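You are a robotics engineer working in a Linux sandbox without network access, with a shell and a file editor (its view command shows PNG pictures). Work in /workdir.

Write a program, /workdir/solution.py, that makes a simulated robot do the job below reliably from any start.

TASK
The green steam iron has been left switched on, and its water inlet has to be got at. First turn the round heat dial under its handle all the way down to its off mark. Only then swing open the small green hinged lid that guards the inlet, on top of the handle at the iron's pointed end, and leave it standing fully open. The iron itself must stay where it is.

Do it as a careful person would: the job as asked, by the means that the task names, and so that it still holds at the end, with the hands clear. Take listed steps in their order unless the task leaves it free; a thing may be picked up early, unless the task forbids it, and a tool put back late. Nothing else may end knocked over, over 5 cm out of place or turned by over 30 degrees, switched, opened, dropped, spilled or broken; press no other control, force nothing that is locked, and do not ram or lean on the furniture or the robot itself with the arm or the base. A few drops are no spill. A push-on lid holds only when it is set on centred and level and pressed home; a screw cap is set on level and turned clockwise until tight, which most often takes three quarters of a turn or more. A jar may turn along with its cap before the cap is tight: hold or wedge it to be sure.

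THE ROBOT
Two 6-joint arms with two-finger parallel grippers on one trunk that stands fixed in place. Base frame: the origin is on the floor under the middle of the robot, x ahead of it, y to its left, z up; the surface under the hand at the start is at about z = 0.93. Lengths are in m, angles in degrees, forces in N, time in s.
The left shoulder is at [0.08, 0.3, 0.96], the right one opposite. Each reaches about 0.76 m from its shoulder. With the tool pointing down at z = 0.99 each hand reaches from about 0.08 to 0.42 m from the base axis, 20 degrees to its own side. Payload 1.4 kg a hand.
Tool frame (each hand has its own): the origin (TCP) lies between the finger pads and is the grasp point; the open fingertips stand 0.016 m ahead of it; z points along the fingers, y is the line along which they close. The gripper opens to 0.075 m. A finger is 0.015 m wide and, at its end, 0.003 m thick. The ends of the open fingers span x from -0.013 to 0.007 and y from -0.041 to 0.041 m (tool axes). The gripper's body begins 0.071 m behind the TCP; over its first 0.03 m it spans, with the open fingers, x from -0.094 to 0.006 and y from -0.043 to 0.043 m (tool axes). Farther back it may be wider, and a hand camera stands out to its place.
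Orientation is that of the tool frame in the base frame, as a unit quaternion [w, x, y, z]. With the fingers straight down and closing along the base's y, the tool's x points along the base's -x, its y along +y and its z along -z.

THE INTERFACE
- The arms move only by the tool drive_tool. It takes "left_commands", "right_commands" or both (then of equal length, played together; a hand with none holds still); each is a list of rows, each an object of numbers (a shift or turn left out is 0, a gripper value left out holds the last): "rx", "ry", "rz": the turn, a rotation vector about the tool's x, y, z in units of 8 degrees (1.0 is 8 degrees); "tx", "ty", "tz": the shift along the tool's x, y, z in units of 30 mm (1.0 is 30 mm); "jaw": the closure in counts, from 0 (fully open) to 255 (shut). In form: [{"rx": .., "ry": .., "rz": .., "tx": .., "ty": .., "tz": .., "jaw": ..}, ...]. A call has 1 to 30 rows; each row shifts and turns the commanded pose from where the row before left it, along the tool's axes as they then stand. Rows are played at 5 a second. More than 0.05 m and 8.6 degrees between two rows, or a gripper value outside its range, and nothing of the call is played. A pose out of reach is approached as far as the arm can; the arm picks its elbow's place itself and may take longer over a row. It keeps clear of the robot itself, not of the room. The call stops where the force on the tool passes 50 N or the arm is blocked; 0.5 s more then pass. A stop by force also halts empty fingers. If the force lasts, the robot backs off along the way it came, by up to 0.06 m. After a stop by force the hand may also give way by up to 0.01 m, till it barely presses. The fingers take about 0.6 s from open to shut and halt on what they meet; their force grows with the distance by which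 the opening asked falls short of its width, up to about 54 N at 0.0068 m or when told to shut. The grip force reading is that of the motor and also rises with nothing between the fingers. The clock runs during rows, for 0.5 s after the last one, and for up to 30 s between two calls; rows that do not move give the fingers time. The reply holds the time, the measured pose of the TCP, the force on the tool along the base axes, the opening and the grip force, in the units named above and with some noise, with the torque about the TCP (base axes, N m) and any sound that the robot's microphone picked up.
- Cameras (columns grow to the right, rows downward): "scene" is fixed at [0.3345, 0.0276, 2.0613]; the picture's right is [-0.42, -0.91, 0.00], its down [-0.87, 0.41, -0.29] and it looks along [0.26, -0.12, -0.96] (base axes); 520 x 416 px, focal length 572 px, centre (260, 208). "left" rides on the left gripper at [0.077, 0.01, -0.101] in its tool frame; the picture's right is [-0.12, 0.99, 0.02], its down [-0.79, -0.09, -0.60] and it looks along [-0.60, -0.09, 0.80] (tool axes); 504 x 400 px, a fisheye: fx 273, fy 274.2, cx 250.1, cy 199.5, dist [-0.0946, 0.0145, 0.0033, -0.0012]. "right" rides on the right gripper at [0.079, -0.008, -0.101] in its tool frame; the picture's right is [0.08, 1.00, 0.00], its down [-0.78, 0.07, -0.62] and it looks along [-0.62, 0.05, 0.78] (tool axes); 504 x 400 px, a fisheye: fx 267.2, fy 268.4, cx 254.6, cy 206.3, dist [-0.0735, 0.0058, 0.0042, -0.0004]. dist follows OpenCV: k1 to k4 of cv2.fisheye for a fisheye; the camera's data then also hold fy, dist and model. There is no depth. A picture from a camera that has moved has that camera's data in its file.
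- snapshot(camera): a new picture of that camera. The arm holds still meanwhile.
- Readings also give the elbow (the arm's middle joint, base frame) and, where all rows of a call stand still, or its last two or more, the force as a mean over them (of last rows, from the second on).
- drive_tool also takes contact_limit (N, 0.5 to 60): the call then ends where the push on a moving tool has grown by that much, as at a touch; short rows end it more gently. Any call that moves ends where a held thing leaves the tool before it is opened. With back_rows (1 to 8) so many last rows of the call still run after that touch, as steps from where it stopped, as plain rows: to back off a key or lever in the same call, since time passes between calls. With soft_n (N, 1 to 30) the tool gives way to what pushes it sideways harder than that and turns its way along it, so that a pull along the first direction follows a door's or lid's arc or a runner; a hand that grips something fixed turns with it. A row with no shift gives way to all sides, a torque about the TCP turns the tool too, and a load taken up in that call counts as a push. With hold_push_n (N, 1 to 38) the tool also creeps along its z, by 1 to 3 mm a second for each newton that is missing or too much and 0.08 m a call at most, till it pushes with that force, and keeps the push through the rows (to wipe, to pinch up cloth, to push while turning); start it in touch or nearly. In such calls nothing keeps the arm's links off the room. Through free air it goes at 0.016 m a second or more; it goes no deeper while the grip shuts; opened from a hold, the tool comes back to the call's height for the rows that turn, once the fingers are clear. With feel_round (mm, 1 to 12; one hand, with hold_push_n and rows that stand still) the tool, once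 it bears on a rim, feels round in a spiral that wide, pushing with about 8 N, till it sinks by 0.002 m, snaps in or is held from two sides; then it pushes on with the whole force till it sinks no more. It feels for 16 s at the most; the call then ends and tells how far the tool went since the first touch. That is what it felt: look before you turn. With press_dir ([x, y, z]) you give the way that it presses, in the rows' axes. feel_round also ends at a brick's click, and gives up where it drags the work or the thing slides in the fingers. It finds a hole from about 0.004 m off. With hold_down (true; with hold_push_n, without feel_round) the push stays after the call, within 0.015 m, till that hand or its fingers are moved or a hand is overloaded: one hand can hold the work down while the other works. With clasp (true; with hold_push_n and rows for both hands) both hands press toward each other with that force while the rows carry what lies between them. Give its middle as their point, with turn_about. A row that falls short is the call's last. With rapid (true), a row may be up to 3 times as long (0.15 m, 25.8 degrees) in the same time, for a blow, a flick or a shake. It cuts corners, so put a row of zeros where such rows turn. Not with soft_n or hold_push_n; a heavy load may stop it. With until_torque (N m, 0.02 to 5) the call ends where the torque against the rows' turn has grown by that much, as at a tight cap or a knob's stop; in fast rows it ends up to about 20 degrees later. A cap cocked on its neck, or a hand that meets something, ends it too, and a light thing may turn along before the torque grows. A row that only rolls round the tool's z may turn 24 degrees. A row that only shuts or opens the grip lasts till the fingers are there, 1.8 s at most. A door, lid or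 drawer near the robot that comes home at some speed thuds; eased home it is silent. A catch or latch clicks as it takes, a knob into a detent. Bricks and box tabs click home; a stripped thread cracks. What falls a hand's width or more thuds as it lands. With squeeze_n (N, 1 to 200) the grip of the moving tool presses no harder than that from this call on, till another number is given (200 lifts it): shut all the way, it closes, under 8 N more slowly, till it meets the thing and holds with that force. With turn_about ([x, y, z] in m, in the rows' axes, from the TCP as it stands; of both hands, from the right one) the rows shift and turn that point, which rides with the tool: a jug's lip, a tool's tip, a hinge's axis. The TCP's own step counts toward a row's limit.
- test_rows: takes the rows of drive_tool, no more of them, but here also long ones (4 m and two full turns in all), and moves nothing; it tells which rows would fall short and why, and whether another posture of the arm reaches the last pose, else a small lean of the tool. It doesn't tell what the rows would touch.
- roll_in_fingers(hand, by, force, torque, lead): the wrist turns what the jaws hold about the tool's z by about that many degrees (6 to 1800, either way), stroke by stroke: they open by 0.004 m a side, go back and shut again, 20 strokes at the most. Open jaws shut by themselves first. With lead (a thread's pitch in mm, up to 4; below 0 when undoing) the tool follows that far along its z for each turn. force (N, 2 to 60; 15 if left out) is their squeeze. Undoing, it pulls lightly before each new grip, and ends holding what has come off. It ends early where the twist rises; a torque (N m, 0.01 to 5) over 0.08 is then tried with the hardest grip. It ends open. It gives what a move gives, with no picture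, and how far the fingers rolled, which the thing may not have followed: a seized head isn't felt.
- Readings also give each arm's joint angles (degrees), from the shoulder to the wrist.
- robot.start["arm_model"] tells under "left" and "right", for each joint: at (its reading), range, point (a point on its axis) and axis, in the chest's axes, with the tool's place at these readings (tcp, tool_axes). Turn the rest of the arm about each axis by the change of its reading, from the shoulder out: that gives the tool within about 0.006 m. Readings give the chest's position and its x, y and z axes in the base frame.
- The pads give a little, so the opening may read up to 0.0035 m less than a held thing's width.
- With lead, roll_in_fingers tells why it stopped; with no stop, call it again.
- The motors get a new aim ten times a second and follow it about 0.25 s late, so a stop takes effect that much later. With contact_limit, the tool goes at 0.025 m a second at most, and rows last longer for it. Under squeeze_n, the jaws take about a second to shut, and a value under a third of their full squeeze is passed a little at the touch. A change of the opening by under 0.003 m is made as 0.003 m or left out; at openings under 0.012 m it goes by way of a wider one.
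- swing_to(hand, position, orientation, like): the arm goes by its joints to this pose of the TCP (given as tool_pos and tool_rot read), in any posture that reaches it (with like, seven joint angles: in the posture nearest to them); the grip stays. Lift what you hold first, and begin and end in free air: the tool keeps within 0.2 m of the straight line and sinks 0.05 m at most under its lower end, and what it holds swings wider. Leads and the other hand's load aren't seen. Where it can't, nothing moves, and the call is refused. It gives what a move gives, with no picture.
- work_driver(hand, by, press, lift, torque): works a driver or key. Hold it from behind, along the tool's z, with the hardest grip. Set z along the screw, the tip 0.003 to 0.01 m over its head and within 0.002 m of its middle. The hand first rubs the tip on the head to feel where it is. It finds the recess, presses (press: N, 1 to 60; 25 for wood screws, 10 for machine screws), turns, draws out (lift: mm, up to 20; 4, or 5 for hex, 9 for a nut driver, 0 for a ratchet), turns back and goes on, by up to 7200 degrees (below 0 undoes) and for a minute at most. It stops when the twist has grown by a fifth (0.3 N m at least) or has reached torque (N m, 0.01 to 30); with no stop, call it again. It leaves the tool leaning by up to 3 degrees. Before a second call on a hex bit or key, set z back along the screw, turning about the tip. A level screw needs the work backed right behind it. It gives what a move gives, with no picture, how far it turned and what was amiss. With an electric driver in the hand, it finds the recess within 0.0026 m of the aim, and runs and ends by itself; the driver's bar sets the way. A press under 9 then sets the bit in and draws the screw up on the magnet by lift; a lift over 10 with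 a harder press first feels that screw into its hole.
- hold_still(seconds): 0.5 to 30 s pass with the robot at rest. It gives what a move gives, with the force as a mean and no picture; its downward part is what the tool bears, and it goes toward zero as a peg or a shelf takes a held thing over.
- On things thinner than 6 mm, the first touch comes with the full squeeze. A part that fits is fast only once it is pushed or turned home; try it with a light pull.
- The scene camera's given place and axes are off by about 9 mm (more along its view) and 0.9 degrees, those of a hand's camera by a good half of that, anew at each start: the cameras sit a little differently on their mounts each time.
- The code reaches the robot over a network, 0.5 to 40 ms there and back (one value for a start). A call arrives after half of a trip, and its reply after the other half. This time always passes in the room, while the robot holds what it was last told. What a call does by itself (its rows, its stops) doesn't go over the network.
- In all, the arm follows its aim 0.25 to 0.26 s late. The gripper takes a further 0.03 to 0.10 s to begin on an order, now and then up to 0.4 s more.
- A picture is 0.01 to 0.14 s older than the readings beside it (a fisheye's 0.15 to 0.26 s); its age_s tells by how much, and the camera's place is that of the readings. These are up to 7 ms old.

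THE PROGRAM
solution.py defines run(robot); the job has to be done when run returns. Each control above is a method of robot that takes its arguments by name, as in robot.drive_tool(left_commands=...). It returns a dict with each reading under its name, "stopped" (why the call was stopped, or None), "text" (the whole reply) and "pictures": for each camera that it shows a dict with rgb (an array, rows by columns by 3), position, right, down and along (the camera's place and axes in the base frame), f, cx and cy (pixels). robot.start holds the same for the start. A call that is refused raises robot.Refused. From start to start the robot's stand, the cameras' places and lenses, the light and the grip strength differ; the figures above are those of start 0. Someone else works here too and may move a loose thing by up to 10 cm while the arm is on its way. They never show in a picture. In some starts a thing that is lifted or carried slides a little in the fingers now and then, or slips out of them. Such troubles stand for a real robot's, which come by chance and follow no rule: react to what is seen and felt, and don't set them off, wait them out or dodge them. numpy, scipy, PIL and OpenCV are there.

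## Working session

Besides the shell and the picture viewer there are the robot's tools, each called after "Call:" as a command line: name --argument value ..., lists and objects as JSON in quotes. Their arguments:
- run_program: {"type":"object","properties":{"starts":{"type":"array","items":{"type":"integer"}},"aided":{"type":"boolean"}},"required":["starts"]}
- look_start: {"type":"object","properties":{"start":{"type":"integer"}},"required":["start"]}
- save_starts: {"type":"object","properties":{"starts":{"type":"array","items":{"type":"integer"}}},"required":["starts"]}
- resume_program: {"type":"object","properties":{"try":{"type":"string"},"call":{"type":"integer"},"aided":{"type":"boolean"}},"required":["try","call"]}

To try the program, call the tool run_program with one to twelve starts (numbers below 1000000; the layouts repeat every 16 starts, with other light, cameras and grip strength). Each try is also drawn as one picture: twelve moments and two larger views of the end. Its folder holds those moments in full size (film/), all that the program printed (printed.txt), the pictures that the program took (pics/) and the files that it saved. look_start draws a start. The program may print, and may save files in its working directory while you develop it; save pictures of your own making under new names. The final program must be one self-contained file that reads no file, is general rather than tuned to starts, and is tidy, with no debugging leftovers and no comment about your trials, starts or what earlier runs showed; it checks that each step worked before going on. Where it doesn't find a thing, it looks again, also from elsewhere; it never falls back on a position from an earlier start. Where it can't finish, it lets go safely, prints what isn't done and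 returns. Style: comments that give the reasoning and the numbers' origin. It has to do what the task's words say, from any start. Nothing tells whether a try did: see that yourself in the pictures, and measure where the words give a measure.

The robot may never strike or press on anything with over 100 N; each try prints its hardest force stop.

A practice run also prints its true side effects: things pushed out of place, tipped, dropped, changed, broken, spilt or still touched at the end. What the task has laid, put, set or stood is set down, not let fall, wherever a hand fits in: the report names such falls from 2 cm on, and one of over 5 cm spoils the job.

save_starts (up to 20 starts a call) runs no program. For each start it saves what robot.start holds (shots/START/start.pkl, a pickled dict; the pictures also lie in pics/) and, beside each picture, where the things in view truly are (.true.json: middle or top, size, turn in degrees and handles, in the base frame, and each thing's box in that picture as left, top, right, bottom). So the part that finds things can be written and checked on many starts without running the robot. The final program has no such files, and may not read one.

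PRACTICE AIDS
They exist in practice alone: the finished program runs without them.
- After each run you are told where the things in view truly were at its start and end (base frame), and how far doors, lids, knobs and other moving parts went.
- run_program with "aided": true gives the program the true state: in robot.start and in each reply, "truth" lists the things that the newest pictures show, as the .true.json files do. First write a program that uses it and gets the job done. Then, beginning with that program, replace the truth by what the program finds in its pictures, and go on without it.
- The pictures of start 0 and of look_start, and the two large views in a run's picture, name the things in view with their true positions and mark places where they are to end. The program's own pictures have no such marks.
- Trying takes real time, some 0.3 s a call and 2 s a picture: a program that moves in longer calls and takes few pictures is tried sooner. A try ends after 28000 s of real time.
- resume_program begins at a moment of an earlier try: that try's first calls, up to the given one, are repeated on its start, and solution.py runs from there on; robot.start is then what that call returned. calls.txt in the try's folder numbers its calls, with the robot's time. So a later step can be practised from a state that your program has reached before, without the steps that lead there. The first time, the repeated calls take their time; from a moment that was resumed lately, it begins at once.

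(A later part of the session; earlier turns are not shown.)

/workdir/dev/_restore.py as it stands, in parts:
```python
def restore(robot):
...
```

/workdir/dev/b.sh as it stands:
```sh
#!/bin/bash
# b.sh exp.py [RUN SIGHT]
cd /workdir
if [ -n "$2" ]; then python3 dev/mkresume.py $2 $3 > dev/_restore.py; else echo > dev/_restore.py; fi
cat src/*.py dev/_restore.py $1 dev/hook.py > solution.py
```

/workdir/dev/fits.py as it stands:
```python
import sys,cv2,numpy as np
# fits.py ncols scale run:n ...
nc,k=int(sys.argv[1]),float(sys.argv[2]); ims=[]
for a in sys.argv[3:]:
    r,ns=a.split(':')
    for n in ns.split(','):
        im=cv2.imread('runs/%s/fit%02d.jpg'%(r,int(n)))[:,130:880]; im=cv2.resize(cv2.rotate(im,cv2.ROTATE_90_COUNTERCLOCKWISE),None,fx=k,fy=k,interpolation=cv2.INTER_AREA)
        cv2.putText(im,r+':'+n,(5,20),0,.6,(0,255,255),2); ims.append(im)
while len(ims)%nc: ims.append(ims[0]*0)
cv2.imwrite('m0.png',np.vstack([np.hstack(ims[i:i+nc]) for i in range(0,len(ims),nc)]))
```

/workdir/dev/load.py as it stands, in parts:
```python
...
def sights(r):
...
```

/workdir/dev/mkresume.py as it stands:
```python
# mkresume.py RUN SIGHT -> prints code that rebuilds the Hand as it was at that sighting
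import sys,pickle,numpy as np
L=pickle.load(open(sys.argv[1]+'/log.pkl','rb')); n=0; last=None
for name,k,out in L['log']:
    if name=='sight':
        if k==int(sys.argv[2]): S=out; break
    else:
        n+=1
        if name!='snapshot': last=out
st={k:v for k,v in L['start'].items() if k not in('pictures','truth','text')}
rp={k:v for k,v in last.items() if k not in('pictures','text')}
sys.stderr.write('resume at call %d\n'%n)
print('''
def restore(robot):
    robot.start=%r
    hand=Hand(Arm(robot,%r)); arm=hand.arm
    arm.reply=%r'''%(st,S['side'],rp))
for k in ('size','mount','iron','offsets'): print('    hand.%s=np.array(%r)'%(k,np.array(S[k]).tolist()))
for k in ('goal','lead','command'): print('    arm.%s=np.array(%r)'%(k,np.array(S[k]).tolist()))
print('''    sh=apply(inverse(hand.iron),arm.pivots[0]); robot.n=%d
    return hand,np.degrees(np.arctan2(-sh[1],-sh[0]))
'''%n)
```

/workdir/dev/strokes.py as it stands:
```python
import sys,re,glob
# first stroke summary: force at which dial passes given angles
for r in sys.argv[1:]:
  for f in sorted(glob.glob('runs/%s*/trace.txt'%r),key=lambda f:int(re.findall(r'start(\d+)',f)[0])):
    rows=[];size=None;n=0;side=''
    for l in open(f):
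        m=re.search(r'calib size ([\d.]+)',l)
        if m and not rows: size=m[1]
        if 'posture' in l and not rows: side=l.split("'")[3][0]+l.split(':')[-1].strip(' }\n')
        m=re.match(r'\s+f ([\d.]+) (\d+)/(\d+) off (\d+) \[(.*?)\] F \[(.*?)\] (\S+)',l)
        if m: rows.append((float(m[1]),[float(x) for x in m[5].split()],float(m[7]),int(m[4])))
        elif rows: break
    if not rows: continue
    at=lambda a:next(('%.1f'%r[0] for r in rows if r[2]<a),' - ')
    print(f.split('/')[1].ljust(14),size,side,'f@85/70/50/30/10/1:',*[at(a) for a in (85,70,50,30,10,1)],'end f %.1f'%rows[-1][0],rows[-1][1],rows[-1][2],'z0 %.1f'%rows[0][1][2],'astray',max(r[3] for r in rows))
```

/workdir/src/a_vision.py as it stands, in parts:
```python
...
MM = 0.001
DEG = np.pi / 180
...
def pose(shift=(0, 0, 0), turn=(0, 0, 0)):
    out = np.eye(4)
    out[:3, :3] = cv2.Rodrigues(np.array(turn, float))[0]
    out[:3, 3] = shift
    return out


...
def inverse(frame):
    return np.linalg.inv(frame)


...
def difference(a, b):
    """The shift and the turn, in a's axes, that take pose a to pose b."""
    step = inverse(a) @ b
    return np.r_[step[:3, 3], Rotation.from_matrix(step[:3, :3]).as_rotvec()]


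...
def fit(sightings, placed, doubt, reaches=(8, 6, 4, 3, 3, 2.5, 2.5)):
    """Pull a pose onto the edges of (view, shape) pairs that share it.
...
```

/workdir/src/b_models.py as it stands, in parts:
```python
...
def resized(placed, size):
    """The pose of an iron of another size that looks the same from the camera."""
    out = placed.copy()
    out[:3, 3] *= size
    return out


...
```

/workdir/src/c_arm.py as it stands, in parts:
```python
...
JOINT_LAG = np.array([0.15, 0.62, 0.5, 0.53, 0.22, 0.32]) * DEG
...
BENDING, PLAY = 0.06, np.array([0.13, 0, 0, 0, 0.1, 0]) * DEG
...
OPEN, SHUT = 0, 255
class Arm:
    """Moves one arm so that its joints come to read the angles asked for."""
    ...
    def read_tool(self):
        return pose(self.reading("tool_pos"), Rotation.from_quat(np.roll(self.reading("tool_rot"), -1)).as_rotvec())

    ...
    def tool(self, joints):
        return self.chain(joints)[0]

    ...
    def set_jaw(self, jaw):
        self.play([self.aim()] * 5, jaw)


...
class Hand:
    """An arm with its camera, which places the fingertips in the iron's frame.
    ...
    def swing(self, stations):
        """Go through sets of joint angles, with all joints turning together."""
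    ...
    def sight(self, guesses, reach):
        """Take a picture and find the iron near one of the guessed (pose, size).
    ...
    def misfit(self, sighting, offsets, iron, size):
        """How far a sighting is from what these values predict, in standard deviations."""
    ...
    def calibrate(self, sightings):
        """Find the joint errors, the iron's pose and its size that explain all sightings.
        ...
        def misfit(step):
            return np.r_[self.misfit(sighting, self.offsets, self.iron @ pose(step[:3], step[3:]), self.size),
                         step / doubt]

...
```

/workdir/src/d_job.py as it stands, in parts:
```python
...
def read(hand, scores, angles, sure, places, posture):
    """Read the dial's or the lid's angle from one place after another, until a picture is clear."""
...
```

```bash
cd /workdir && python dev/strokes.py 015; cat > dev/tr.sh <<'E'
#!/bin/bash
sed -n "$2p" /workdir/runs/$1/trace.txt | sed -E 's/ 1[345]\.[0-9] \[(0\.[0-9]+), (-?0\.[0-9]+), .*$/ \1 \2/; s/ +/ /g' | cut -c1-${3:-150}
E
chmod +x dev/tr.sh; grep -n -B7 -A6 STOPPED runs/015_start26/trace.txt | cut -c1-330; echo; dev/tr.sh 015_start25 1,62
```

```text
015_start9     0.880 l(86, 23, 90) f@85/70/50/30/10/1: 6.2 6.2 5.6 4.9 2.4 2.4 end f 10.4 [-24.1, 6.3, 9.3] -0.0 z0 9.7 astray 3
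015_start10    0.899 r(95, 23, 90) f@85/70/50/30/10/1: 9.8 9.8 9.2 8.5 8.0 8.0 end f 8.5 [-20.5, 6.9, 9.4] -0.0 z0 9.7 astray 6
015_start25    0.815 r(95, 23, 90) f@85/70/50/30/10/1:  -   -   -   -   -   -  end f 0.0 [9.1, -30.3, -5.0] 89.9 z0 -5.0 astray 14
015_start26    0.895 r(95, 23, 90) f@85/70/50/30/10/1: 4.0 4.0 2.0 1.5 1.0 1.0 end f 10.8 [-25.6, 7.2, 9.2] -0.0 z0 9.5 astray 6
015_start42    0.897 r(95, 23, 90) f@85/70/50/30/10/1: 3.5 4.0 3.5 3.2 3.0 3.0 end f 8.0 [-26.5, 7.3, 9.5] -0.0 z0 9.6 astray 5
29-    f 6.5 49/63 off 1 [-26.9   1.9   9. ] F [  1.2 -12.8  14.8] -0.0 14.8 [0.718, -0.054, 0.91]
30-    f 7.0 50/63 off 1 [-26.8   3.3   9.2] F [  0.4 -13.2  15.6] -0.0 14.8 [0.718, -0.054, 0.91]
31-    f 7.8 52/63 off 2 [-26.5   4.9   9.3] F [  1.  -12.3  16.9] -0.0 14.8 [0.718, -0.054, 0.91]
32-    f 8.2 53/63 off 2 [-25.9   6.1   9.3] F [ -0.6 -14.   16.6] -0.0 14.8 [0.718, -0.054, 0.91]
33-    f 9.0 54/63 off 2 [-25.8   6.5   9.6] F [ -1.7 -12.   17.8] -0.0 14.8 [0.718, -0.054, 0.91]
34-    f 9.8 54/63 off 2 [-25.8   6.7   9.3] F [ -2.9 -14.7  19. ] -0.0 14.8 [0.718, -0.054, 0.91]
35-    f 10.8 55/63 off 2 [-25.6   7.2   9.2] F [ -0.2 -18.4  21.2] -0.0 14.8 [0.718, -0.054, 0.91]
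36:  STOPPED 48 stopped in row 3 (right hand): the arm was blocked (hand on something outside); the commanded pose is now the measured one
37-  TEXT 48 stops so far: 1
38-  TEXT 48 stopped in row 3 (right hand): the arm was blocked (hand on something outside); the commanded pose is now the measured one
39-  TEXT 49 stops so far: 1
40-  TEXT 50 stops so far: 1
41-  TEXT 51 stops so far: 1
42-  TROUBLE {'why': 'the arm met something on its way'}

 scene {'share': 0.901}
 [s1 c8 0.77] [ -14.1 -191.2 113.2] calib size 0.951 off [ 0. -0.3 -0.5 -3.1 -0.1 1.2] iron [757.8 38.5 881.6] hd -93.4 tilt [ 0.1 -0.1] misfit [0.4]
 [s2 c10 0.73] [ -35.4 -153.4 95.1] calib size 0.717 off [-0. -0.5 0.1 -3.3 -0.8 0.9] iron [683.3 33.5 908.6] hd -93.2 tilt [ 0.1 -0.2] misfit [1.6 1.
 [s3 c12 0.80] [ 39.4 -143.6 106.5] calib size 0.711 off [-0. -0.3 0.2 -3.8 -1. 0.6] iron [682.8 35.4 908.9] hd -92.6 tilt [-0. -0.2] misfit [1.3 1.5 
 [s4 c14 0.77] [ 52.1 -87.3 63.4] calib size 0.815 off [ 0. 0.5 2.2 -7.1 -1.4 0.1] iron [718.3 43.7 884.4] hd -91.8 tilt [-0.2 0.2] misfit [2.9 4.2 1.
 posture {'side': 'right', 'posture': (95, 23, 90)}
 [s5 c16 0.75] [ 37.3 -75. 63.7] step [-3.1 2.5 -0.3] 0.2
 read {'angle': 208.5, 'score': 0.14, 'truth': [90.0, 15.0]}
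 [s6 c18 0.76] [ 42.9 -106.3 87.5] step [-0.2 -1.9 2.2] 0.0
 read {'angle': 87.0, 'score': 0.166, 'truth': [90.0, 15.0]}
 [s7 c20 0.70] [ 26.9 -63.4 40.1] step [-0.2 2.2 -4. ] 0.2
 read {'angle': 96.0, 'score': 0.256, 'truth': [90.0, 15.0]}
 [s8 c23 0.68] [ 9. -27.3 21.8] step [-1.9 2.4 -2.1] -0.1
 f 0.0 0/66 off 14 [ 9.1 -30.3 -5. ] F [ 5.8 -10.6 8.2] 89.9 0.723 0.035
 [s9 c31 0.70] [ 32.5 -66. 53.5] step [ 2.2 -1.9 3.3] -0.1
 read {'angle': 93.0, 'score': 0.235, 'truth': [89.9, 14.9]}
 [s10 c34 0.64] [ 8.3 -30. 24. ] step [-2.4 2.1 -3.2] -0.1
 f 0.0 1/65 off 4 [ 5.5 -27.1 3.4] F [ 4.4 -5.5 9. ] 89.8 0.723 0.035
 f 0.8 1/65 off 4 [ 5.2 -27.3 4. ] F [ 2.4 -3.3 8.7] 89.5 0.723 0.035
 f 1.8 2/65 off 4 [ 4.2 -27.4 3.8] F [ 5.1 -3.2 10.4] 87.5 0.723 0.035
 f 2.5 8/65 off 13 [ -2.4 -31.9 -4. ] F [ 5. -6. 9.9] 86.2 0.723 0.036
 [s11 c45 0.73] [ 32.2 -66.9 53.2] step [ 2.6 -2.5 3.2] 0.1
 read {'angle': 90.0, 'score': 0.236, 'truth': [86.2, 14.9]}
 [s12 c48 0.68] [ 7.3 -29.9 25.8] step [-2.6 2.7 -3. ] 0.1
 f 0.0 0/63 off 5 [ 5.3 -26.7 3.2] F [ 5.2 -5.4 8.4] 86.2 0.723 0.036
 f 1.0 0/63 off 4 [ 5. -27.2 3.8] F [ 4.1 -6.1 8.5] 85.7 0.723 0.036
 f 2.0 0/63 off 4 [ 4.4 -27.2 4.1] F [ 4.5 -3. 10.5] 84.9 0.723 0.036
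 f 3.0 4/63 off 13 [ 1.1 -31.9 -4.6] F [ 6.3 -6.4 10.7] 83.2 0.723 0.036
 [s13 c59 0.73] [ 32. -65.4 54.9] step [ 2.3 -2.3 3. ] -0.1
 read {'angle': 90.0, 'score': 0.225, 'truth': [83.2, 14.9]}
 [s14 c62 0.65] [ 8. -29.7 23.6] step [-2.4 2.3 -3. ] 0.0
 f 0.0 0/63 off 14 [ 7.6 -29.7 -5.2] F [ 6.3 -10.5 8.9] 83.3 0.723 0.036
 [s15 c70 0.74] [ 31.9 -67. 54.9] step [ 2.4 -2. 3.2] -0.2
 read {'angle': 90.0, 'score': 0.228, 'truth': [83.3, 14.8]}
 [s16 c73 0.66] [ 7.6 -29.4 24.9] step [-2.5 2.6 -3.1] 0.1
 f 0.0 0/63 off 14 [ 6.8 -30.4 -5.3] F [ 4. -8. 8.8] 83.3 0.724 0.036
 [s17 c81 0.72] [ 32. -66.1 54.3] step [ 2.4 -2.2 2.8] 0.0
 read {'angle': 90.0, 'score': 0.203, 'truth': [83.4, 14.8]}
 [s18 c83 0.79] [ 46.4 -103.9 88.8] step [-0.2 -2.5 3.1] -0.0
 read {'angle': 81.0, 'score': 0.25, 'truth': [83.4, 14.8]}
 TROUBLE {'why': 'it still stands 81 degrees from off'}
 scene {'share': 0.882}
 [s19 c88 0.78] [ 5.1 -205.5 105.5] calib size 0.951 off [ 0. -0.3 -0.5 -3.2 -0.1 1.3] iron [761.4 39.7 882.1] hd -93.4 tilt [ 0.1 -0.1] misfit [0.5]
 [s20 c90 0.76] [ -22.8 -164. 99. ] calib size 0.859 off [-0. -0.3 -0.5 -3.2 -1.4 0. ] iron [730.1 43.6 894.4] hd -91.8 tilt [ 0.1 -0.1] misfit [1. 0.
 [s21 c92 0.81] [ 40.2 -142.6 106.9] calib size 0.852 off [-0. -0.2 -0.4 -3.7 -2. -0.4] iron [728.4 47.6 893.8] hd -91.0 tilt [-0. -0.1] misfit [0.7 0
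 [s22 c94 0.69] [ 37.4 -73.5 64.3] calib size 0.872 off [-0. 0.1 -0.3 -4. -2.4 -0.5] iron [734.2 50.8 888.6] hd -90.6 tilt [-0.2 -0. ] misfit [1.1 1.6
 [s23 c103 0.76] [ -12.5 -188.8 101.9] calib size 0.951 off [-0. -0.2 -0.3 -2. -0.1 0.8] iron [757.5 24.7 881.1] hd -93.5 tilt [-0. -0.1] misfit [0.4]
 [s24 c105 0.75] [ 42.8 -144.1 101.5] calib size 0.874 off [-0. -0.3 -0.2 -2.4 0.2 0.9] iron [734.2 32. 891.7] hd -93.0 tilt [-0. -0.1] misfit [0.3 0.
 [s25 c107 0.79] [ -38.4 -141.1 103.1] calib size 0.898 off [ 0. -0.3 0.2 -2.4 1. 2.1] iron [740.8 36.2 886.7] hd -91.3 tilt [ 0. -0.2] misfit [1.5 1.
 [s26 c109 0.68] [ 32.7 -62.7 61.3] calib size 0.887 off [-0. -0.3 -0.3 -1.4 -0.2 2. ] iron [733.5 31.4 887.1] hd -92.2 tilt [ 0.3 -0.3] misfit [2.3 2
 posture {'side': 'left', 'posture': (86, 23, 90)}
 [s27 c111 0.66] [ 34.6 -68.6 62.7] step [ 0.4 -0.5 0.2] 0.2
 read {'angle': 82.5, 'score': 0.281, 'truth': [83.4, 14.8]}
 [s28 c114 0.69] [ 2.5 -28.1 8.9] step [-0.9 0.9 1.7] 0.2
 f 0.0 0/60 off 3 [ 1.4 -26.8 10.4] F [3.1 3.7 6.2] 83.5 0.724 0.036
 f 1.0 0/60 off 2 [ 1.2 -27. 10.3] F [ 2.2 -0.7 6.7] 83.4 0.724 0.036
 f 2.0 0/60 off 3 [ 0.9 -26.9 10.6] F [4.4 2.8 6.9] 83.3 0.724 0.036
 f 3.0 1/60 off 2 [ 0.3 -27.1 10.2] F [4.7 1.9 9.2] 83.2 0.724 0.036
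 f 3.8 1/60 off 3 [ 0.7 -26.9 10.3] F [5.3 1.2 9.2] 83.1 0.724 0.036
 f 4.8 1/60 off 3 [ 0.3 -26.9 10.7] F [ 6.6 1.5 10.2] 82.2 0.724 0.036
 f 5.8 5/60 off 3 [ -4.1 -25.9 10.9] F [ 6.1 -0.4 11.4] 73.2 0.724 0.036
 f 5.8 24/60 off 6 [-24.4 -21.3 11.2] F [ 6.5 3.3 11. ] 21.6 0.724 0.036
```

```bash
cd /workdir && dev/tr.sh 015_start25 63,100 120; echo ...; dev/tr.sh 015_start25 '101,$' 110 | grep -v "^ f " ; echo; head -5 runs/015_start9/trace.txt | cut -c1-175; dev/tr.sh 015_start26 10,28 90;  dev/tr.sh 015_start26 48,70 90
```

```text
 f 2.9 32/60 off 6 [-29.7 -13.7 10.3] F [-2.4 -6.6 10.1] -0.0 0.724 0.036
 f 1.4 33/60 off 3 [-27.4 -11.1 10. ] F [ -4.9 -10.8 9.7] -0.0 0.724 0.036
 f 2.2 35/60 off 4 [-28.8 -9.6 10.5] F [-1.5 -7.4 10.9] -0.0 0.724 0.036
 f 2.7 36/60 off 5 [-30.1 -8.7 10.5] F [ -4. -11.3 10.6] -0.0 0.724 0.036
 f 3.4 36/60 off 4 [-28. -8. 10.6] F [ -3.9 -11.7 12.4] -0.0 0.725 0.035
 f 4.4 36/60 off 3 [-27.1 -8.4 10.8] F [ -2.1 -12. 14.8] -0.0 0.725 0.035
 f 5.4 36/60 off 3 [-27.4 -7.4 10. ] F [ -0.8 -11.2 13.6] -0.0 0.726 0.035
 f 6.4 39/60 off 2 [-27.7 -4.7 10. ] F [ 0. -11. 14.6] -0.0 0.728 0.035
 f 6.7 42/60 off 2 [-27.4 -1.3 10.1] F [ -2.1 -11.6 14.1] -0.0 0.732 0.035
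 f 6.9 44/60 off 2 [-27.2 0.3 10.2] F [ -2.2 -12.6 15.3] -0.0 0.733 0.035
 f 7.4 48/60 off 3 [-26.1 4.2 10.3] F [ -2.1 -11.5 15.8] -0.0 0.736 0.034
 f 7.4 53/60 off 3 [-24.8 8.5 10.4] F [ -3. -10.5 15.8] -0.0 0.74 0.033
 f 7.2 58/60 off 3 [-22.5 13.8 10.4] F [ -3.4 -10. 15.6] -0.0 0.744 0.031
 f 6.9 59/60 off 3 [-21.8 13.6 10.8] F [ -5.5 -11.5 15.9] -0.0 0.744 0.031
 [s29 c143 0.46] [ 30.2 -85. 52.6] TROUBLE {'why': "the iron isn't where it was seen before"}
 scene {'share': 0.873}
 [s30 c148 0.77] [ -1.7 -189.9 92.3] calib size 0.951 off [ 0. -0.3 -0.5 -3. -0.2 1.5] iron [775.5 27.3 883.3] hd -96.8 
 [s31 c150 0.79] [ -12.4 -179.3 95.1] calib size 1.014 off [-0. -0.2 -0.2 -3.9 -1. -0.1] iron [798.7 37.3 878.4] hd -94.
 [s32 c152 0.80] [ 47.7 -134.7 115.7] calib size 0.907 off [-0. 0.2 0. -4.9 -2.7 -1.3] iron [766.8 47.8 885.1] hd -92.7 
 [s33 c154 0.67] [ 32.6 -63.3 68.9] calib size 0.883 off [-0. 0. -0. -4.1 -3. -1. ] iron [756.1 46.9 886.3] hd -92.6 til
 [s34 c158 0.78] [ -20.7 -194.7 91.3] calib size 0.951 off [-0. -0.1 -0.3 -1.6 -0.3 1. ] iron [776.4 18.2 877.6] hd -96.
 [s35 c160 0.75] [ 43.8 -141.5 103.9] calib size 0.863 off [-0. -0.4 0.1 -2.3 -0.4 0.6] iron [749. 24.6 890.8] hd -96.4 
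 [s36 c162 0.74] [ -37.4 -139.6 104.8] calib size 0.894 off [ 0. -0.5 0.8 -2.5 0.7 2. ] iron [757.6 29.9 883.8] hd -94.4
 [s37 c164 0.64] [ 30. -63.7 62.7] calib size 0.886 off [-0. -0.4 0.5 -1.8 0. 2.5] iron [751.9 27.9 882.1] hd -94.5 tilt
 posture {'side': 'left', 'posture': (78, 23, 90)}
 [s38 c166 0.72] [ 32.9 -68.6 49.5] step [-0.1 -0.6 2.3] 0.2
 read {'angle': 0.0, 'score': 0.292, 'truth': [0.0, 14.6]}
 [s39 c169 0.56] [-20. -6.9 25.4] step [-0.3 1.1 -0.2] -0.3
 f 0.0 0/21 off 6 [-21.8 -3.9 11.1] F [ 2.8 -6.8 9.2] -0.0 0.745 0.031
 f 1.0 0/21 off 6 [-22.3 -3.5 11.3] F [ 2.9 -5.6 9.3] -0.0 0.745 0.031
 f 2.0 0/21 off 6 [-22.1 -3.6 11.3] F [ 1.4 -8.4 11.4] -0.0 0.745 0.031
 f 3.0 1/21 off 5 [-22.4 -3.3 10.6] F [ 0.6 -12. 11.9] -0.0 0.745 0.031
 f 3.8 3/21 off 5 [-22.6 -1.4 11. ] F [ 4.5 -4.8 11.5] -0.0 0.747 0.031
 f 4.2 4/21 off 5 [-23. -0.3 10.8] F [ 1.1 -13.2 13. ] -0.0 0.748 0.031
 f 5.0 6/21 off 5 [-23.2 1.1 11.1] F [ 1.4 -9.5 14.1] -0.0 0.749 0.031
 f 5.5 11/21 off 4 [-23.3 5.2 10.8] F [ 0.2 -10.4 14. ] -0.0 0.753 0.031
 f 5.2 15/21 off 4 [-22.7 8.8 10.8] F [ -1.5 -12. 13.3] -0.0 0.756 0.031
 f 5.2 19/21 off 4 [-21.7 12.9 11.3] F [-0.9 -8.3 12.6] -0.0 0.759 0.03
...
 [s40 c187 0.48] [ 34.8 -82.1 55.3] TROUBLE {'why': "the iron isn't where it was seen before"}

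  scene {'share': 0.836}
  [s1 c8 0.74] [  14.  -156.7   88.7]   calib size 0.952 off [-0.  -0.2 -0.4 -2.7 -0.2  1.3] iron [756.9  43.9 881. ] hd -92.6 tilt [ 0.1 -0.1] misfit [0.4]
  [s2 c10 0.74] [ -26.5 -173.    98.4]   calib size 0.881 off [-0.  -0.2 -0.4 -2.8 -1.3  0.5] iron [735.9  44.7 888.6] hd -91.3 tilt [ 0.  -0.1] misfit [0.7 0.5]
  [s3 c12 0.75] [  41.7 -140.1  104.3]   calib size 0.883 off [-0.  -0.3 -0.5 -2.9 -1.6  0.2] iron [736.3  46.4 889.6] hd -91.0 tilt [ 0.  -0.1] misfit [0.8 0.3 0.8]
  [s4 c14 0.67] [ 34.1 -68.7  64.8]   calib size 0.881 off [ 0.  -0.3 -0.3 -2.8 -1.6  0.4] iron [735.2  46.  888.3] hd -91.2 tilt [-0.1 -0.1] misfit [1.1 0.6 0.8 1.5]
 f 0.0 1/63 off 2 [ 3.2 -26.2 9.5] F [ 2.5 -4.1 8.5] 89.6 0.718 -0.054
 f 0.8 2/63 off 1 [ 2.4 -26.5 9.1] F [ 2.8 -2.2 8.4] 89.5 0.718 -0.054
 f 1.5 3/63 off 1 [ 2. -26.7 9. ] F [ 3.8 -1.9 10. ] 89.2 0.718 -0.054
 f 2.2 3/63 off 1 [ 2. -27.1 8.6] F [ 5.5 -4.6 9.7] 89.0 0.718 -0.054
 f 3.2 4/63 off 1 [ 1.2 -27.2 8.7] F [ 4. -1.4 10.9] 88.1 0.718 -0.054
 f 4.0 13/63 off 3 [ -9.2 -28.5 9.4] F [ 2.8 1. 10.9] 65.9 0.718 -0.054
 f 2.0 18/63 off 3 [-14.1 -25.6 8.9] F [ 2.2 -4.8 9.5] 47.6 0.718 -0.054
 f 1.8 23/63 off 4 [-19.4 -23.5 9. ] F [ 2.6 -6. 9.9] 35.8 0.718 -0.054
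 f 1.5 28/63 off 6 [-24.6 -21.1 9.1] F [ 2.6 -5.9 8.6] 24.3 0.718 -0.054
 f 1.2 33/63 off 6 [-27.8 -16.7 8.8] F [-1.2 -6.6 8.3] 11.9 0.718 -0.054
 f 1.0 37/63 off 5 [-30. -12. 9.] F [-1.1 -6.3 9.1] -0.0 0.718 -0.054
 f 1.0 40/63 off 2 [-26.4 -7.6 9.3] F [ 1.6 -8.9 10.1] -0.0 0.718 -0.054
 f 1.2 41/63 off 2 [-27.6 -6. 9.9] F [ 2.3 -6.2 10. ] -0.0 0.718 -0.054
 f 2.0 42/63 off 2 [-27.8 -5.1 9.9] F [ 2.8 -8.9 11.4] -0.0 0.718 -0.054
 f 2.8 43/63 off 2 [-27.6 -4.6 9.3] F [ 3.2 -10.8 11.7] -0.0 0.718 -0.054
 f 3.5 44/63 off 1 [-27.7 -3.7 8.8] F [ 3. -10.1 12.7] -0.0 0.718 -0.054
 f 4.2 44/63 off 1 [-27.6 -3. 8.9] F [ 2.3 -12. 13.3] -0.0 0.718 -0.054
 f 5.2 45/63 off 1 [-27.6 -1.8 9.1] F [ 0.4 -9.7 14.8] -0.0 0.718 -0.054
 f 6.0 47/63 off 2 [-27.8 -0.6 9.3] F [ 1.6 -10.6 15. ] -0.0 0.718 -0.054
 TEXT 57 right hand out of reach, approached as far as the arm can: row 4 (row 4: the arm 
 TEXT 57 stops so far: 1
 [s8 c58 0.72] [ -34.8 -141.6 91.6] calib size 0.893 off [-0. -0.1 0.3 -0.1 0.4 -2.7] iron
 TEXT 59 stops so far: 1
 [s9 c60 0.74] [ 47.9 -146.3 105.6] calib size 0.897 off [-0. -0. 0.2 -0. 0.2 -2.3] iron [
 TEXT 61 stops so far: 1
 [s10 c62 0.73] [ 39.8 -81.5 58.4] calib size 0.894 off [-0. 0. -0. 0.2 0. -2.4] iron [719
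 posture {'side': 'right', 'posture': (95, 23, 90)}
 TEXT 63 stops so far: 1
 [s11 c64 0.74] [ 39.2 -81.6 59.4] step [-0. -0.7 -0.5] 0.0
 read {'angle': 4.5, 'score': 0.286, 'truth': [4.2, 14.8]}
 TEXT 65 stops so far: 1
 TEXT 66 stops so far: 1
 [s12 c67 0.73] [-19.8 -22. 8.4] step [0.4 0.2 0.4] 0.0
 TEXT 68 stops so far: 1
 TEXT 69 stops so far: 1
 TEXT 70 stops so far: 1
 f 0.0 0/23 off 12 [-20.1 -16.9 8.5] F [ 1.6 -3.7 8.2] 1.3 0.719 -0.055
 TEXT 71 stops so far: 1
 TEXT 72 stops so far: 1
 TEXT 73 stops so far: 1
 TEXT 74 stops so far: 1
 [s13 c75 0.70] [ 41.3 -80.9 49. ] step [0.1 0.1 0.1] -0.0
```

```bash
cd /workdir && grep "out of reach" runs/015_start26/trace.txt | cut -c1-600; grep -l "out of reach," runs/01*/trace.txt; cat > /tmp/a.py <<'E'
exec(open('dev/load.py').read())
class R: pass
r='015_start25'; L=pickle.load(open('runs/'+r+'/log.pkl','rb')); ro=R(); ro.start=L['start']
h=Hand(Arm(ro,'right')); S={}
for k,v,o,t in sights(r):
    if o['side']!='right' or k>22: continue
    sh,pl,cov=fit([(v,h.shape)],o['placed'],(20*MM,3*DEG),(2.5,))
    S[k]=(o['joints']-PLAY*np.clip(o['lead']/JOINT_LAG,-1,1),o['placed'],cov); h.mount=o['mount']; h.iron=o['iron']
for use in ([1,2,3,4],[2,3,4],[1,3,4],[2,3,4,5,6,7,8],[19,20,21,22]):
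    h.calibrate([S[k] for k in use]); print(use,'%.3f'%h.size,h.offsets/DEG,h.iron[:3,3]/MM)
    if len(use)==7:
      for k in (1,2,3,4,5,6,7,8):
        j,pl,c=S[k]; cam=inverse(h.iron)@h.arm.tool(j+h.offsets)@h.mount; seen=inverse(resized(pl,h.size))
        print('  ',k,'%.1f'%np.linalg.norm(h.misfit(S[k],h.offsets,h.iron,h.size)),cam[:3,3]/MM,(seen[:3,3]-cam[:3,3])/MM,difference(cam,seen)[3:]/DEG,j/DEG)
E
python /tmp/a.py; python dev/fits.py 2 0.65 015_start25:1,2,3,19
```

```text
  TEXT 57 right hand out of reach, approached as far as the arm can: row 4 (row 4: the arm is stretched; short by 0.014 m and 2.0 degrees)
runs/015_start26/trace.txt
[1, 2, 3, 4] 0.815 [-0.    0.46  2.22 -7.14 -1.4   0.07] [718.33  43.71 884.37]
[2, 3, 4] 0.827 [-0.    0.63  2.1  -7.38 -1.8  -0.39] [721.37  45.74 883.02]
[1, 3, 4] 0.884 [ 0.   -0.14 -0.55 -3.37 -2.28 -0.34] [735.93  50.28 888.79]
[2, 3, 4, 5, 6, 7, 8] 0.873 [-0.    0.34  1.9  -6.29 -2.75 -0.41] [729.61  49.8  876.5 ]
   1 6.1 [  38.07 -261.27  110.64] [ 5.26 -5.38 -2.25] [-0.69  0.21 -0.09] [36.54 46.21 50.09 35.43 97.41  6.91]
   2 5.8 [   3.84 -241.97   94.03] [-0.32 -0.96 -3.67] [-0.74  0.9   0.02] [ 38.67  62.79  22.61  47.23 110.26  13.77]
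   3 3.3 [  45.78 -273.04  114.1 ] [ 3.06 -2.36 -2.89] [-0.61  0.32  0.14] [28.45 32.05 80.44 13.73 93.11 45.26]
   4 2.0 [ -17.04 -208.08  106.76] [ 0.34  1.64 -0.17] [-0.22 -0.11  0.04] [ 30.81  39.88  89.78 -10.94 112.31  98.96]
   5 1.1 [ -29.28 -175.22  101.33] [-0.58  0.84  0.36] [-0.23 -0.14 -0.25] [ 30.95  46.38  79.15  -5.62 116.05 101.59]
   6 2.1 [ -25.57 -203.32  121.68] [0.02 1.82 0.37] [-0.25 -0.29 -0.4 ] [ 32.36  38.98  87.5   -6.74 117.66 102.26]
   7 1.1 [ -39.11 -164.     80.52] [-1.16  0.64  0.75] [-0.28 -0.17 -0.07] [ 31.37  51.47  74.4   -5.44 116.96 101.87]
   8 1.9 [ -53.36 -132.99   63.55] [-0.79  0.01  1.58] [-0.27 -0.34 -0.3 ] [ 30.81  61.77  59.23  -1.6  115.75 101.48]
[19, 20, 21, 22] 0.872 [ 0.    0.05 -0.28 -3.98 -2.39 -0.52] [734.17  50.77 888.66]
```

View /workdir/m0.png

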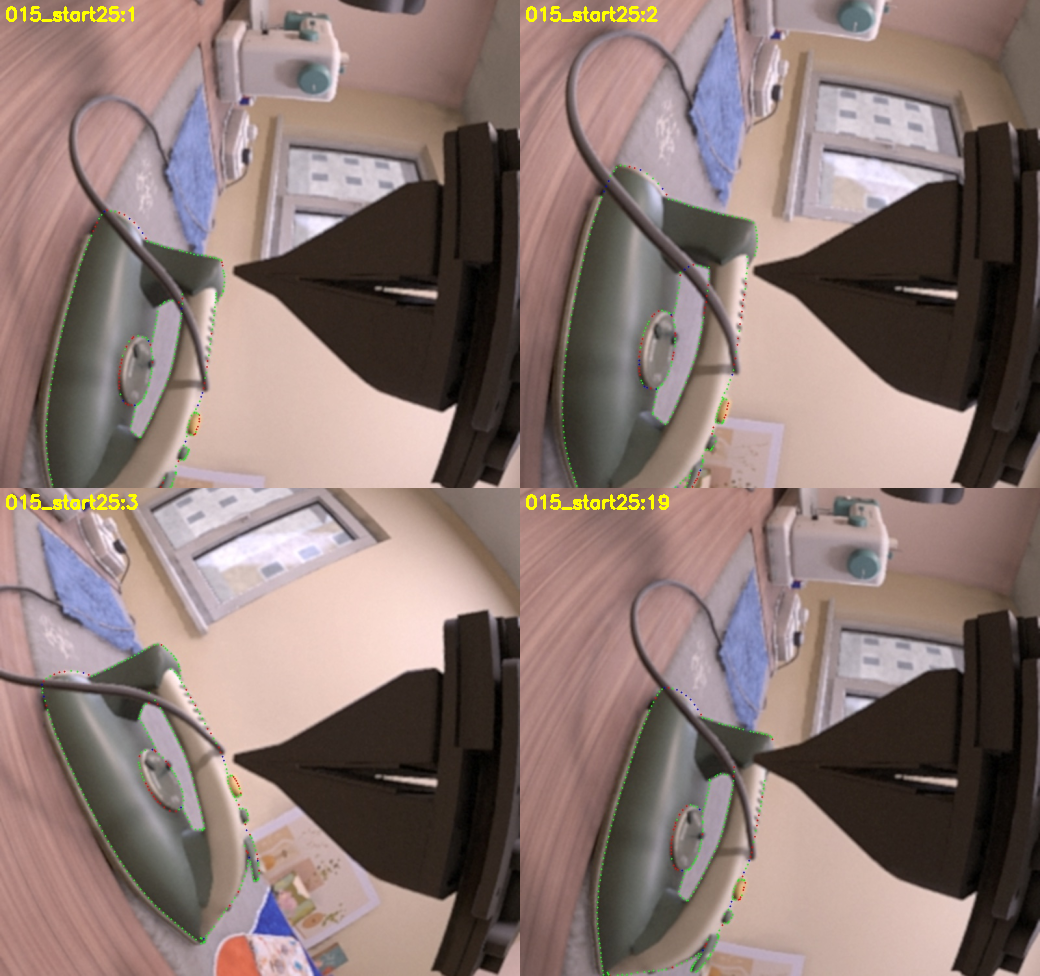

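```bash
cd /workdir && cat > /tmp/a.py <<'E'
exec(open('dev/load.py').read())
class R: pass
for r,use,show in (('015_start25',[1,3,4,5,6,7,8],[1,2,3,4,5,8]),('012_start9',[1,3,4],[1,2,3,4])):
  L=pickle.load(open('runs/'+r+'/log.pkl','rb')); ro=R(); ro.start=L['start']
  h=Hand(Arm(ro,'right')); S={}; RP={}
  for a,k,o in L['log']:
    if a=='drive_tool': d=o
    if a=='snapshot': p=o
    if a=='sight': RP[k]=(d,p,o)
  for k,v,o,t in sights(r):
    if o['side']!='right' or k>8: continue
    sh,pl,cov=fit([(v,h.shape)],o['placed'],(20*MM,3*DEG),(2.5,))
    S[k]=(o['joints']-PLAY*np.clip(o['lead']/JOINT_LAG,-1,1),o['placed'],cov); h.mount=o['mount']; h.iron=o['iron']
  h.calibrate([S[k] for k in use]); print(use,'%.3f'%h.size,h.offsets/DEG,h.iron[:3,3]/MM)
  for k in show:
        j,pl,c=S[k]; cam=inverse(h.iron)@h.arm.tool(j+h.offsets)@h.mount; seen=inverse(resized(pl,h.size)); d,p,o=RP[k]
        print('  ',k,'%.1f'%np.linalg.norm(h.misfit(S[k],h.offsets,h.iron,h.size)),(seen[:3,3]-cam[:3,3])/MM,difference(cam,seen)[3:]/DEG,j[1:4]/DEG,o['goal'][1:4]/DEG,d['right_joint angles'][1:5],p.get('right_joint angles',[0]*6)[1:5],d['right_tool_pos'],p.get('right_tool_pos'))
print(p.keys())
E
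python /tmp/a.py
```

```text
[1, 3, 4, 5, 6, 7, 8] 0.879 [ 0.   -0.06 -0.43 -3.29 -2.31 -0.57] [733.57  49.43 886.85]
   1 2.1 [ 1.72 -1.05 -3.56] [-0.68  0.33 -0.  ] [46.21 50.09 35.43] [45.97 50.35 36.1 ] [46.3, 0.0, 49.9, 35.6] [0, 0, 0, 0] [0.5594, 0.0514, 0.9834] None
   2 13.2 [-5.27  4.98 -5.24] [-0.74  1.02  0.12] [62.79 22.61 47.23] [61.4  25.74 45.  ] [63.1, 0.0, 22.0, 47.5] [0, 0, 0, 0] [0.5866, 0.0618, 0.9706] None
   3 1.5 [ 1.69 -0.87 -3.04] [-0.55  0.46  0.17] [32.05 80.44 13.73] [32.   80.24 13.66] [32.0, 0.0, 80.5, 13.6] [0, 0, 0, 0] [0.5653, -0.0021, 0.9777] None
   4 1.2 [0.81 0.32 0.49] [-0.04 -0.01  0.03] [ 39.88  89.78 -10.94] [ 40.02  89.62 -10.67] [39.9, 0.0, 89.8, -11.0] [0, 0, 0, 0] [0.6155, 0.0059, 0.9411] None
   5 0.8 [-0.47  0.37  0.36] [-0.05 -0.03 -0.24] [46.38 79.15 -5.62] [46.98 78.58 -5.68] [46.4, 0.0, 79.2, -5.7] [0, 0, 0, 0] [0.6429, 0.011, 0.9355] None
   8 1.1 [-0.74  0.26  0.47] [-0.09 -0.23 -0.3 ] [61.77 59.23 -1.6 ] [61.56 59.76 -1.81] [61.7, 0.0, 59.3, -1.6] [0, 0, 0, 0] [0.6854, 0.0357, 0.8987] None
[1, 3, 4] 0.881 [ 0.   -0.28 -0.22 -2.82 -1.71  0.23] [734.13  45.55 886.91]
   1 1.3 [ 0.17 -0.56 -2.21] [-0.51 -0.17 -0.17] [49.73 48.69 33.32] [50.13 48.12 34.11] [49.8, 0.0, 48.5, 33.4] [0, 0, 0, 0] [0.5899, 0.0271, 0.9619] None
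   2 6.5 [ 0.46  6.78 -4.38] [-0.42  1.32  0.48] [58.74 27.57 39.63] [59.53 25.89 40.19] [58.8, 0.0, 27.4, 39.7] [0, 0, 0, 0] [0.593, 0.081, 0.996] None
   3 0.6 [-0.28 -0.68 -1.25] [-0.17  0.15 -0.05] [36.42 72.73 17.26] [35.66 73.16 17.1 ] [36.5, 0.0, 72.6, 17.3] [0, 0, 0, 0] [0.59, -0.0034, 0.9813] None
   4 1.1 [-0.15  0.13  1.4 ] [ 0.19 -0.14 -0.35] [47.37 78.66 -8.09] [47.39 79.12 -8.61] [47.4, 0.0, 78.6, -8.1] [0, 0, 0, 0] [0.6521, 0.0083, 0.9335] None
dict_keys(['stopped', 'text', 'taken', 'truth', 'pictures'])
```

```bash
cd /workdir && cat > dev/resid.py <<'E'
exec(open('dev/load.py').read())
class R: pass
out=[]
for r in sys.argv[1:]:
  r=r.split('/')[-1]
  L=pickle.load(open('runs/'+r+'/log.pkl','rb')); ro=R(); ro.start=L['start']
  h=Hand(Arm(ro,'right')); S={}; RP={}; X={}
  for a,k,o in L['log']:
    if a=='drive_tool': d=o
    if a=='sight': RP[k]=d
  for k,v,o,t in sights(r):
    if o['side']!='right' or k>6: break
    sh,pl,cov=fit([(v,h.shape)],o['placed'],(20*MM,3*DEG),(2.5,))
    S[k]=(o['joints']-PLAY*np.clip(o['lead']/JOINT_LAG,-1,1),o['placed'],cov); h.mount=o['mount']; h.iron=o['iron']
    h.arm.reply=RP[k]; X[k]=(inverse(h.arm.read_tool())@v.frame,o['lead'])
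  if len(S)<4: continue
  out.append((r,{k:v for k,v in L['start'].items() if k!='pictures'},h.mount,h.iron,S,X))
pickle.dump(out,open('dev/resid.pkl','wb'))
E
python dev/resid.py runs/01[0125]_start*; cat > /tmp/a.py <<'E'
exec(open('dev/load.py').read())
class R: pass
for r,st,mount,iron,S,X in pickle.load(open('dev/resid.pkl','rb')):
  ro=R(); ro.start=st; h=Hand(Arm(ro,'right')); h.mount=mount; h.iron=iron
  h.calibrate([S[k] for k in S if k!=2]); k=2
  j,pl,c=S[k]; cam=inverse(h.iron)@h.arm.tool(j+h.offsets)@h.mount; seen=inverse(resized(pl,h.size))
  print(r.ljust(12),'%4.1f'%np.linalg.norm(h.misfit(S[k],h.offsets,h.iron,h.size)),np.round((seen[:3,3]-cam[:3,3])/MM,1),np.round(difference(cam,seen)[3:]/DEG,1),np.round(j/DEG),'moved %.1f'%(np.linalg.norm(difference(X[1][0],X[2][0])[:3])/MM),np.sign(X[k][1]).astype(int))
E
python /tmp/a.py
```

```text
010_start0    2.7 [ 6.2  2.2 -4. ] [-0.5  1.1  0.3] [34. 39. 32. 57. 93.  3.] moved 0.7 [-1  1 -1 -1 -1 -1]
010_start1    2.0 [ 3.5  2.  -3.5] [-0.6  0.6  0.1] [39. 49. 36. 41. 92.  3.] moved 0.3 [-1  1 -1  1 -1 -1]
011_start2    2.5 [ 1.3 -1.2 -3.6] [-0.3 -0.1 -0. ] [32. 40. 37. 51. 89. -3.] moved 0.4 [-1  1 -1 -1 -1 -1]
011_start3    4.9 [ 3.6 -3.9 -5.5] [-0.6  0.7  0.1] [35. 42. 32. 49. 90.  2.] moved 0.6 [-1  1 -1 -1 -1 -1]
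011_start4    2.9 [ 4.7  0.7 -2.3] [-0.2  0.7  0.3] [39. 44. 53. 27. 89. -0.] moved 0.2 [-1  1 -1  1 -1 -1]
011_start5    3.1 [ 0.4 -0.2  0.2] [ 0.6 -0.2 -0. ] [38. 49. 38. 40. 90.  1.] moved 0.2 [ 1 -1  1 -1 -1 -1]
011_start6    3.0 [ 1.4 -0.3 -1.2] [0.3 0.2 0.2] [31. 38. 35. 53. 89.  1.] moved 0.2 [-1  1 -1 -1 -1 -1]
011_start8    6.4 [ 3.2 -4.7 -3. ] [0.  0.4 0.3] [33. 44. 29. 48. 95.  3.] moved 0.3 [ 1  1 -1 -1 -1 -1]
012_start10   2.7 [ 5.1 -0.1 -3.4] [-0.5  0.8  0.3] [30. 47. 40. 37. 93.  4.] moved 0.5 [ 1  1 -1 -1 -1 -1]
012_start11   7.1 [ 1.9 -4.4 -3.4] [0.1 0.5 0.4] [40. 42. 27. 49. 93.  5.] moved 0.5 [-1  1 -1 -1 -1 -1]
012_start12   2.4 [ 2.3  0.3 -2.2] [-0.1  0.3  0.1] [37. 40. 53. 31. 89.  4.] moved 0.4 [-1  1 -1  1 -1 -1]
012_start13   3.7 [ 5.  -0.8 -4.2] [-0.5  0.9  0.4] [38. 37. 39. 44. 93.  1.] moved 0.3 [-1  1 -1 -1 -1 -1]
012_start14   2.6 [ 2.4  0.1 -2.6] [-0.1  0.2  0.2] [40. 38. 39. 44. 94.  2.] moved 0.1 [-1  1 -1 -1 -1 -1]
012_start15   3.6 [-0.1 -3.5 -5.2] [-0.6 -0.1 -0.1] [38. 34. 39. 49. 92.  2.] moved 0.3 [-1  1 -1 -1 -1 -1]
012_start16   2.2 [ 1.1  0.1 -2.3] [-0.1 -0.1 -0.1] [33. 36. 38. 51. 89.  1.] moved 0.3 [-1  1 -1  1 -1 -1]
012_start7    3.1 [4.2 1.3 0.8] [-0.3  0.3  0.2] [-64.   0.  79.  43.  90.   3.] moved 0.3 [-1  1  1 -1 -1 -1]
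012_start9    6.5 [ 0.5  6.8 -4.4] [-0.4  1.3  0.5] [36. 59. 28. 40. 93.  0.] moved 0.4 [ 1  1 -1  1 -1 -1]
015_start10   1.9 [ 0.3 -1.7 -4.4] [-0.8 -0.1 -0.3] [ 33.  52.  33.  47. 109.  19.] moved 0.3 [ 1  1 -1  1  1  1]
015_start25  13.2 [-5.8  4.9 -4.8] [-0.7  1.   0. ] [ 39.  63.  23.  47. 110.  14.] moved 0.1 [ 1  1 -1  1  1  1]
015_start26   1.8 [-0.6 -1.5 -4.3] [-0.8 -0.2 -0.3] [ 33.  48.  42.  42. 108.  19.] moved 0.2 [ 1  1 -1  1  1  1]
015_start42   1.9 [ 0.9  0.2 -2.1] [-0.2  0.3 -0.1] [ 33.  54.  31.  48. 108.  19.] moved 0.4 [ 1  1 -1  1  1  1]
015_start9    1.0 [-1.1 -0.1 -1. ] [-0.1 -0.2 -0. ] [ 40.  53.  43.  35. 111.  14.] moved 0.2 [ 1  1 -1  1  1  1]
```

```bash
cd /workdir && cat > dev/x6.py <<'E'
def run(robot):
    hand,out=restore(robot); arm=hand.arm
    hand.size=.88; hand.offsets=np.array([0,-.06,-.43,-3.29,-2.31,-.57])*DEG; hand.iron=pose((.7336,.0494,.8869),(0,0,-90.7*DEG))
    def show():
        j,pl,c=hand.sight([(hand.iron,hand.size)],40); cam=inverse(hand.iron)@arm.tool(j+hand.offsets)@hand.mount; seen=inverse(resized(pl,hand.size))
        print(j/DEG,seen[:3,3]/MM,(seen[:3,3]-cam[:3,3])/MM,difference(cam,seen)[3:]/DEG)
    arm.set_jaw(SHUT); show()
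    g=arm.goal.copy()
    for d in (5,12,25,12,0):
        hand.swing([g+np.array([0,-d/2,d,-d/2,0,0])*DEG]); show(); arm.set_jaw(SHUT); show()
E
dev/b.sh dev/x6.py runs/015_start25 2
```

```text
resume at call 10
```

Call:
resume_program --try "015_start25" --call 10 --aided true

```text
start 25: the program ran to its end; ended at 35 s after 22 calls; force stops 0; side effects: none; picture: runs/016_start25/film.png
truly, at the start (base frame, m): iron heat dial middle [0.722, 0.036, 0.886], turned to 90.0 degrees (shut 0.0, open 270.0); iron filler lid middle [0.719, -0.062, 0.926], turned to 15.0 degrees (shut 0.0, open 85.0); measuring jug middle [0.548, -0.244, 0.896], turned 61.0 degrees; mobile phone middle [0.548, 0.602, 0.832], turned -125.0 degrees; steam iron middle [0.722, 0.02, 0.886], turned -92.0 degrees; iron cord middle [0.838, 0.286, 0.865]; iron steam button middle [0.721, 0.001, 0.943], slid to -0.0 (shut 0.0, open 0.004)
truly, at the end (base frame, m): iron heat dial middle [0.722, 0.036, 0.886], turned to 90.0 degrees (shut 0.0, open 270.0); iron filler lid middle [0.719, -0.062, 0.926], turned to 15.0 degrees (shut 0.0, open 85.0); iron steam button middle [0.721, 0.001, 0.943], slid to -0.0 (shut 0.0, open 0.004); iron spray button middle [0.72, -0.026, 0.937], slid to -0.0 (shut 0.0, open 0.004); steam iron middle [0.722, 0.02, 0.886], turned -92.0 degrees; measuring jug middle [0.548, -0.244, 0.896], turned 61.0 degrees; mobile phone middle [0.548, 0.602, 0.832], turned -125.0 degrees; iron cord middle [0.838, 0.286, 0.865]
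truly, parts that move: iron heat dial turns from 0 (shut) to 270 (open) degrees: 90 at the start, 90 to 90 on the way, 90 at the end; iron filler lid turns from 0 (shut) to 85 (open) degrees: 15 at the start, 15 to 15 on the way, 15 at the end; iron steam button slides from 0 (shut) to 4 (open) mm: -0 at the start, -0 to -0 on the way, -0 at the end; iron spray button slides from 0 (shut) to 4 (open) mm: -0 at the start, -0 to -0 on the way, -0 at the end
[ 38.7  62.9  24.1  45.9 110.1  13.7] [   3.1 -244.1   83.5] [-6.7  4.3 -5.2] [-0.6  0.4  0.1]
[ 38.7  59.3  31.2  42.  110.3  13.9] [   6.8 -248.9   83.6] [-4.   2.1 -5.2] [-0.7  0.4  0.1]
[ 38.7  59.3  29.2  43.  110.3  13.9] [   5.4 -247.7   92.9] [-5.2  2.3 -5.4] [-0.7  0.3  0.1]
[ 38.7  56.8  35.3  40.4 110.1  13.8] [  11.7 -254.    87.1] [-2.2  0.3 -4.2] [-0.7  0.3  0.1]
[ 38.6  55.6  37.4  39.  110.   13.8] [  12.  -254.8   88.9] [-2.5 -0.3 -4.3] [-0.6  0.2  0. ]
[ 38.6  48.5  51.6  31.6 109.8  13.7] [  22.4 -268.6   83.5] [-1.7 -2.1 -4.3] [-0.8 -0.3 -0.1]
[ 38.6  48.5  51.6  31.6 109.8  13.7] [  22.5 -268.6   83.2] [-1.5 -2.2 -4.5] [-0.8 -0.3 -0.1]
[ 38.6  55.4  36.5  39.7 110.3  14.1] [  11.3 -254.8   94.8] [-3.5 -0.1 -3.9] [-0.7  0.1  0.1]
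[ 38.6  55.4  36.5  39.7 110.3  14.1] [  11.4 -254.9   94.8] [-3.5 -0.1 -3.9] [-0.7  0.1  0.1]
[ 38.6  61.5  24.9  45.5 110.6  14.2] [   3.2 -245.4   92. ] [-7.   3.  -5.7] [-0.8  0.5  0. ]
[ 38.6  61.5  24.9  45.5 110.6  14.2] [   3.1 -245.4   92. ] [-7.1  3.  -5.8] [-0.8  0.5  0. ]
```

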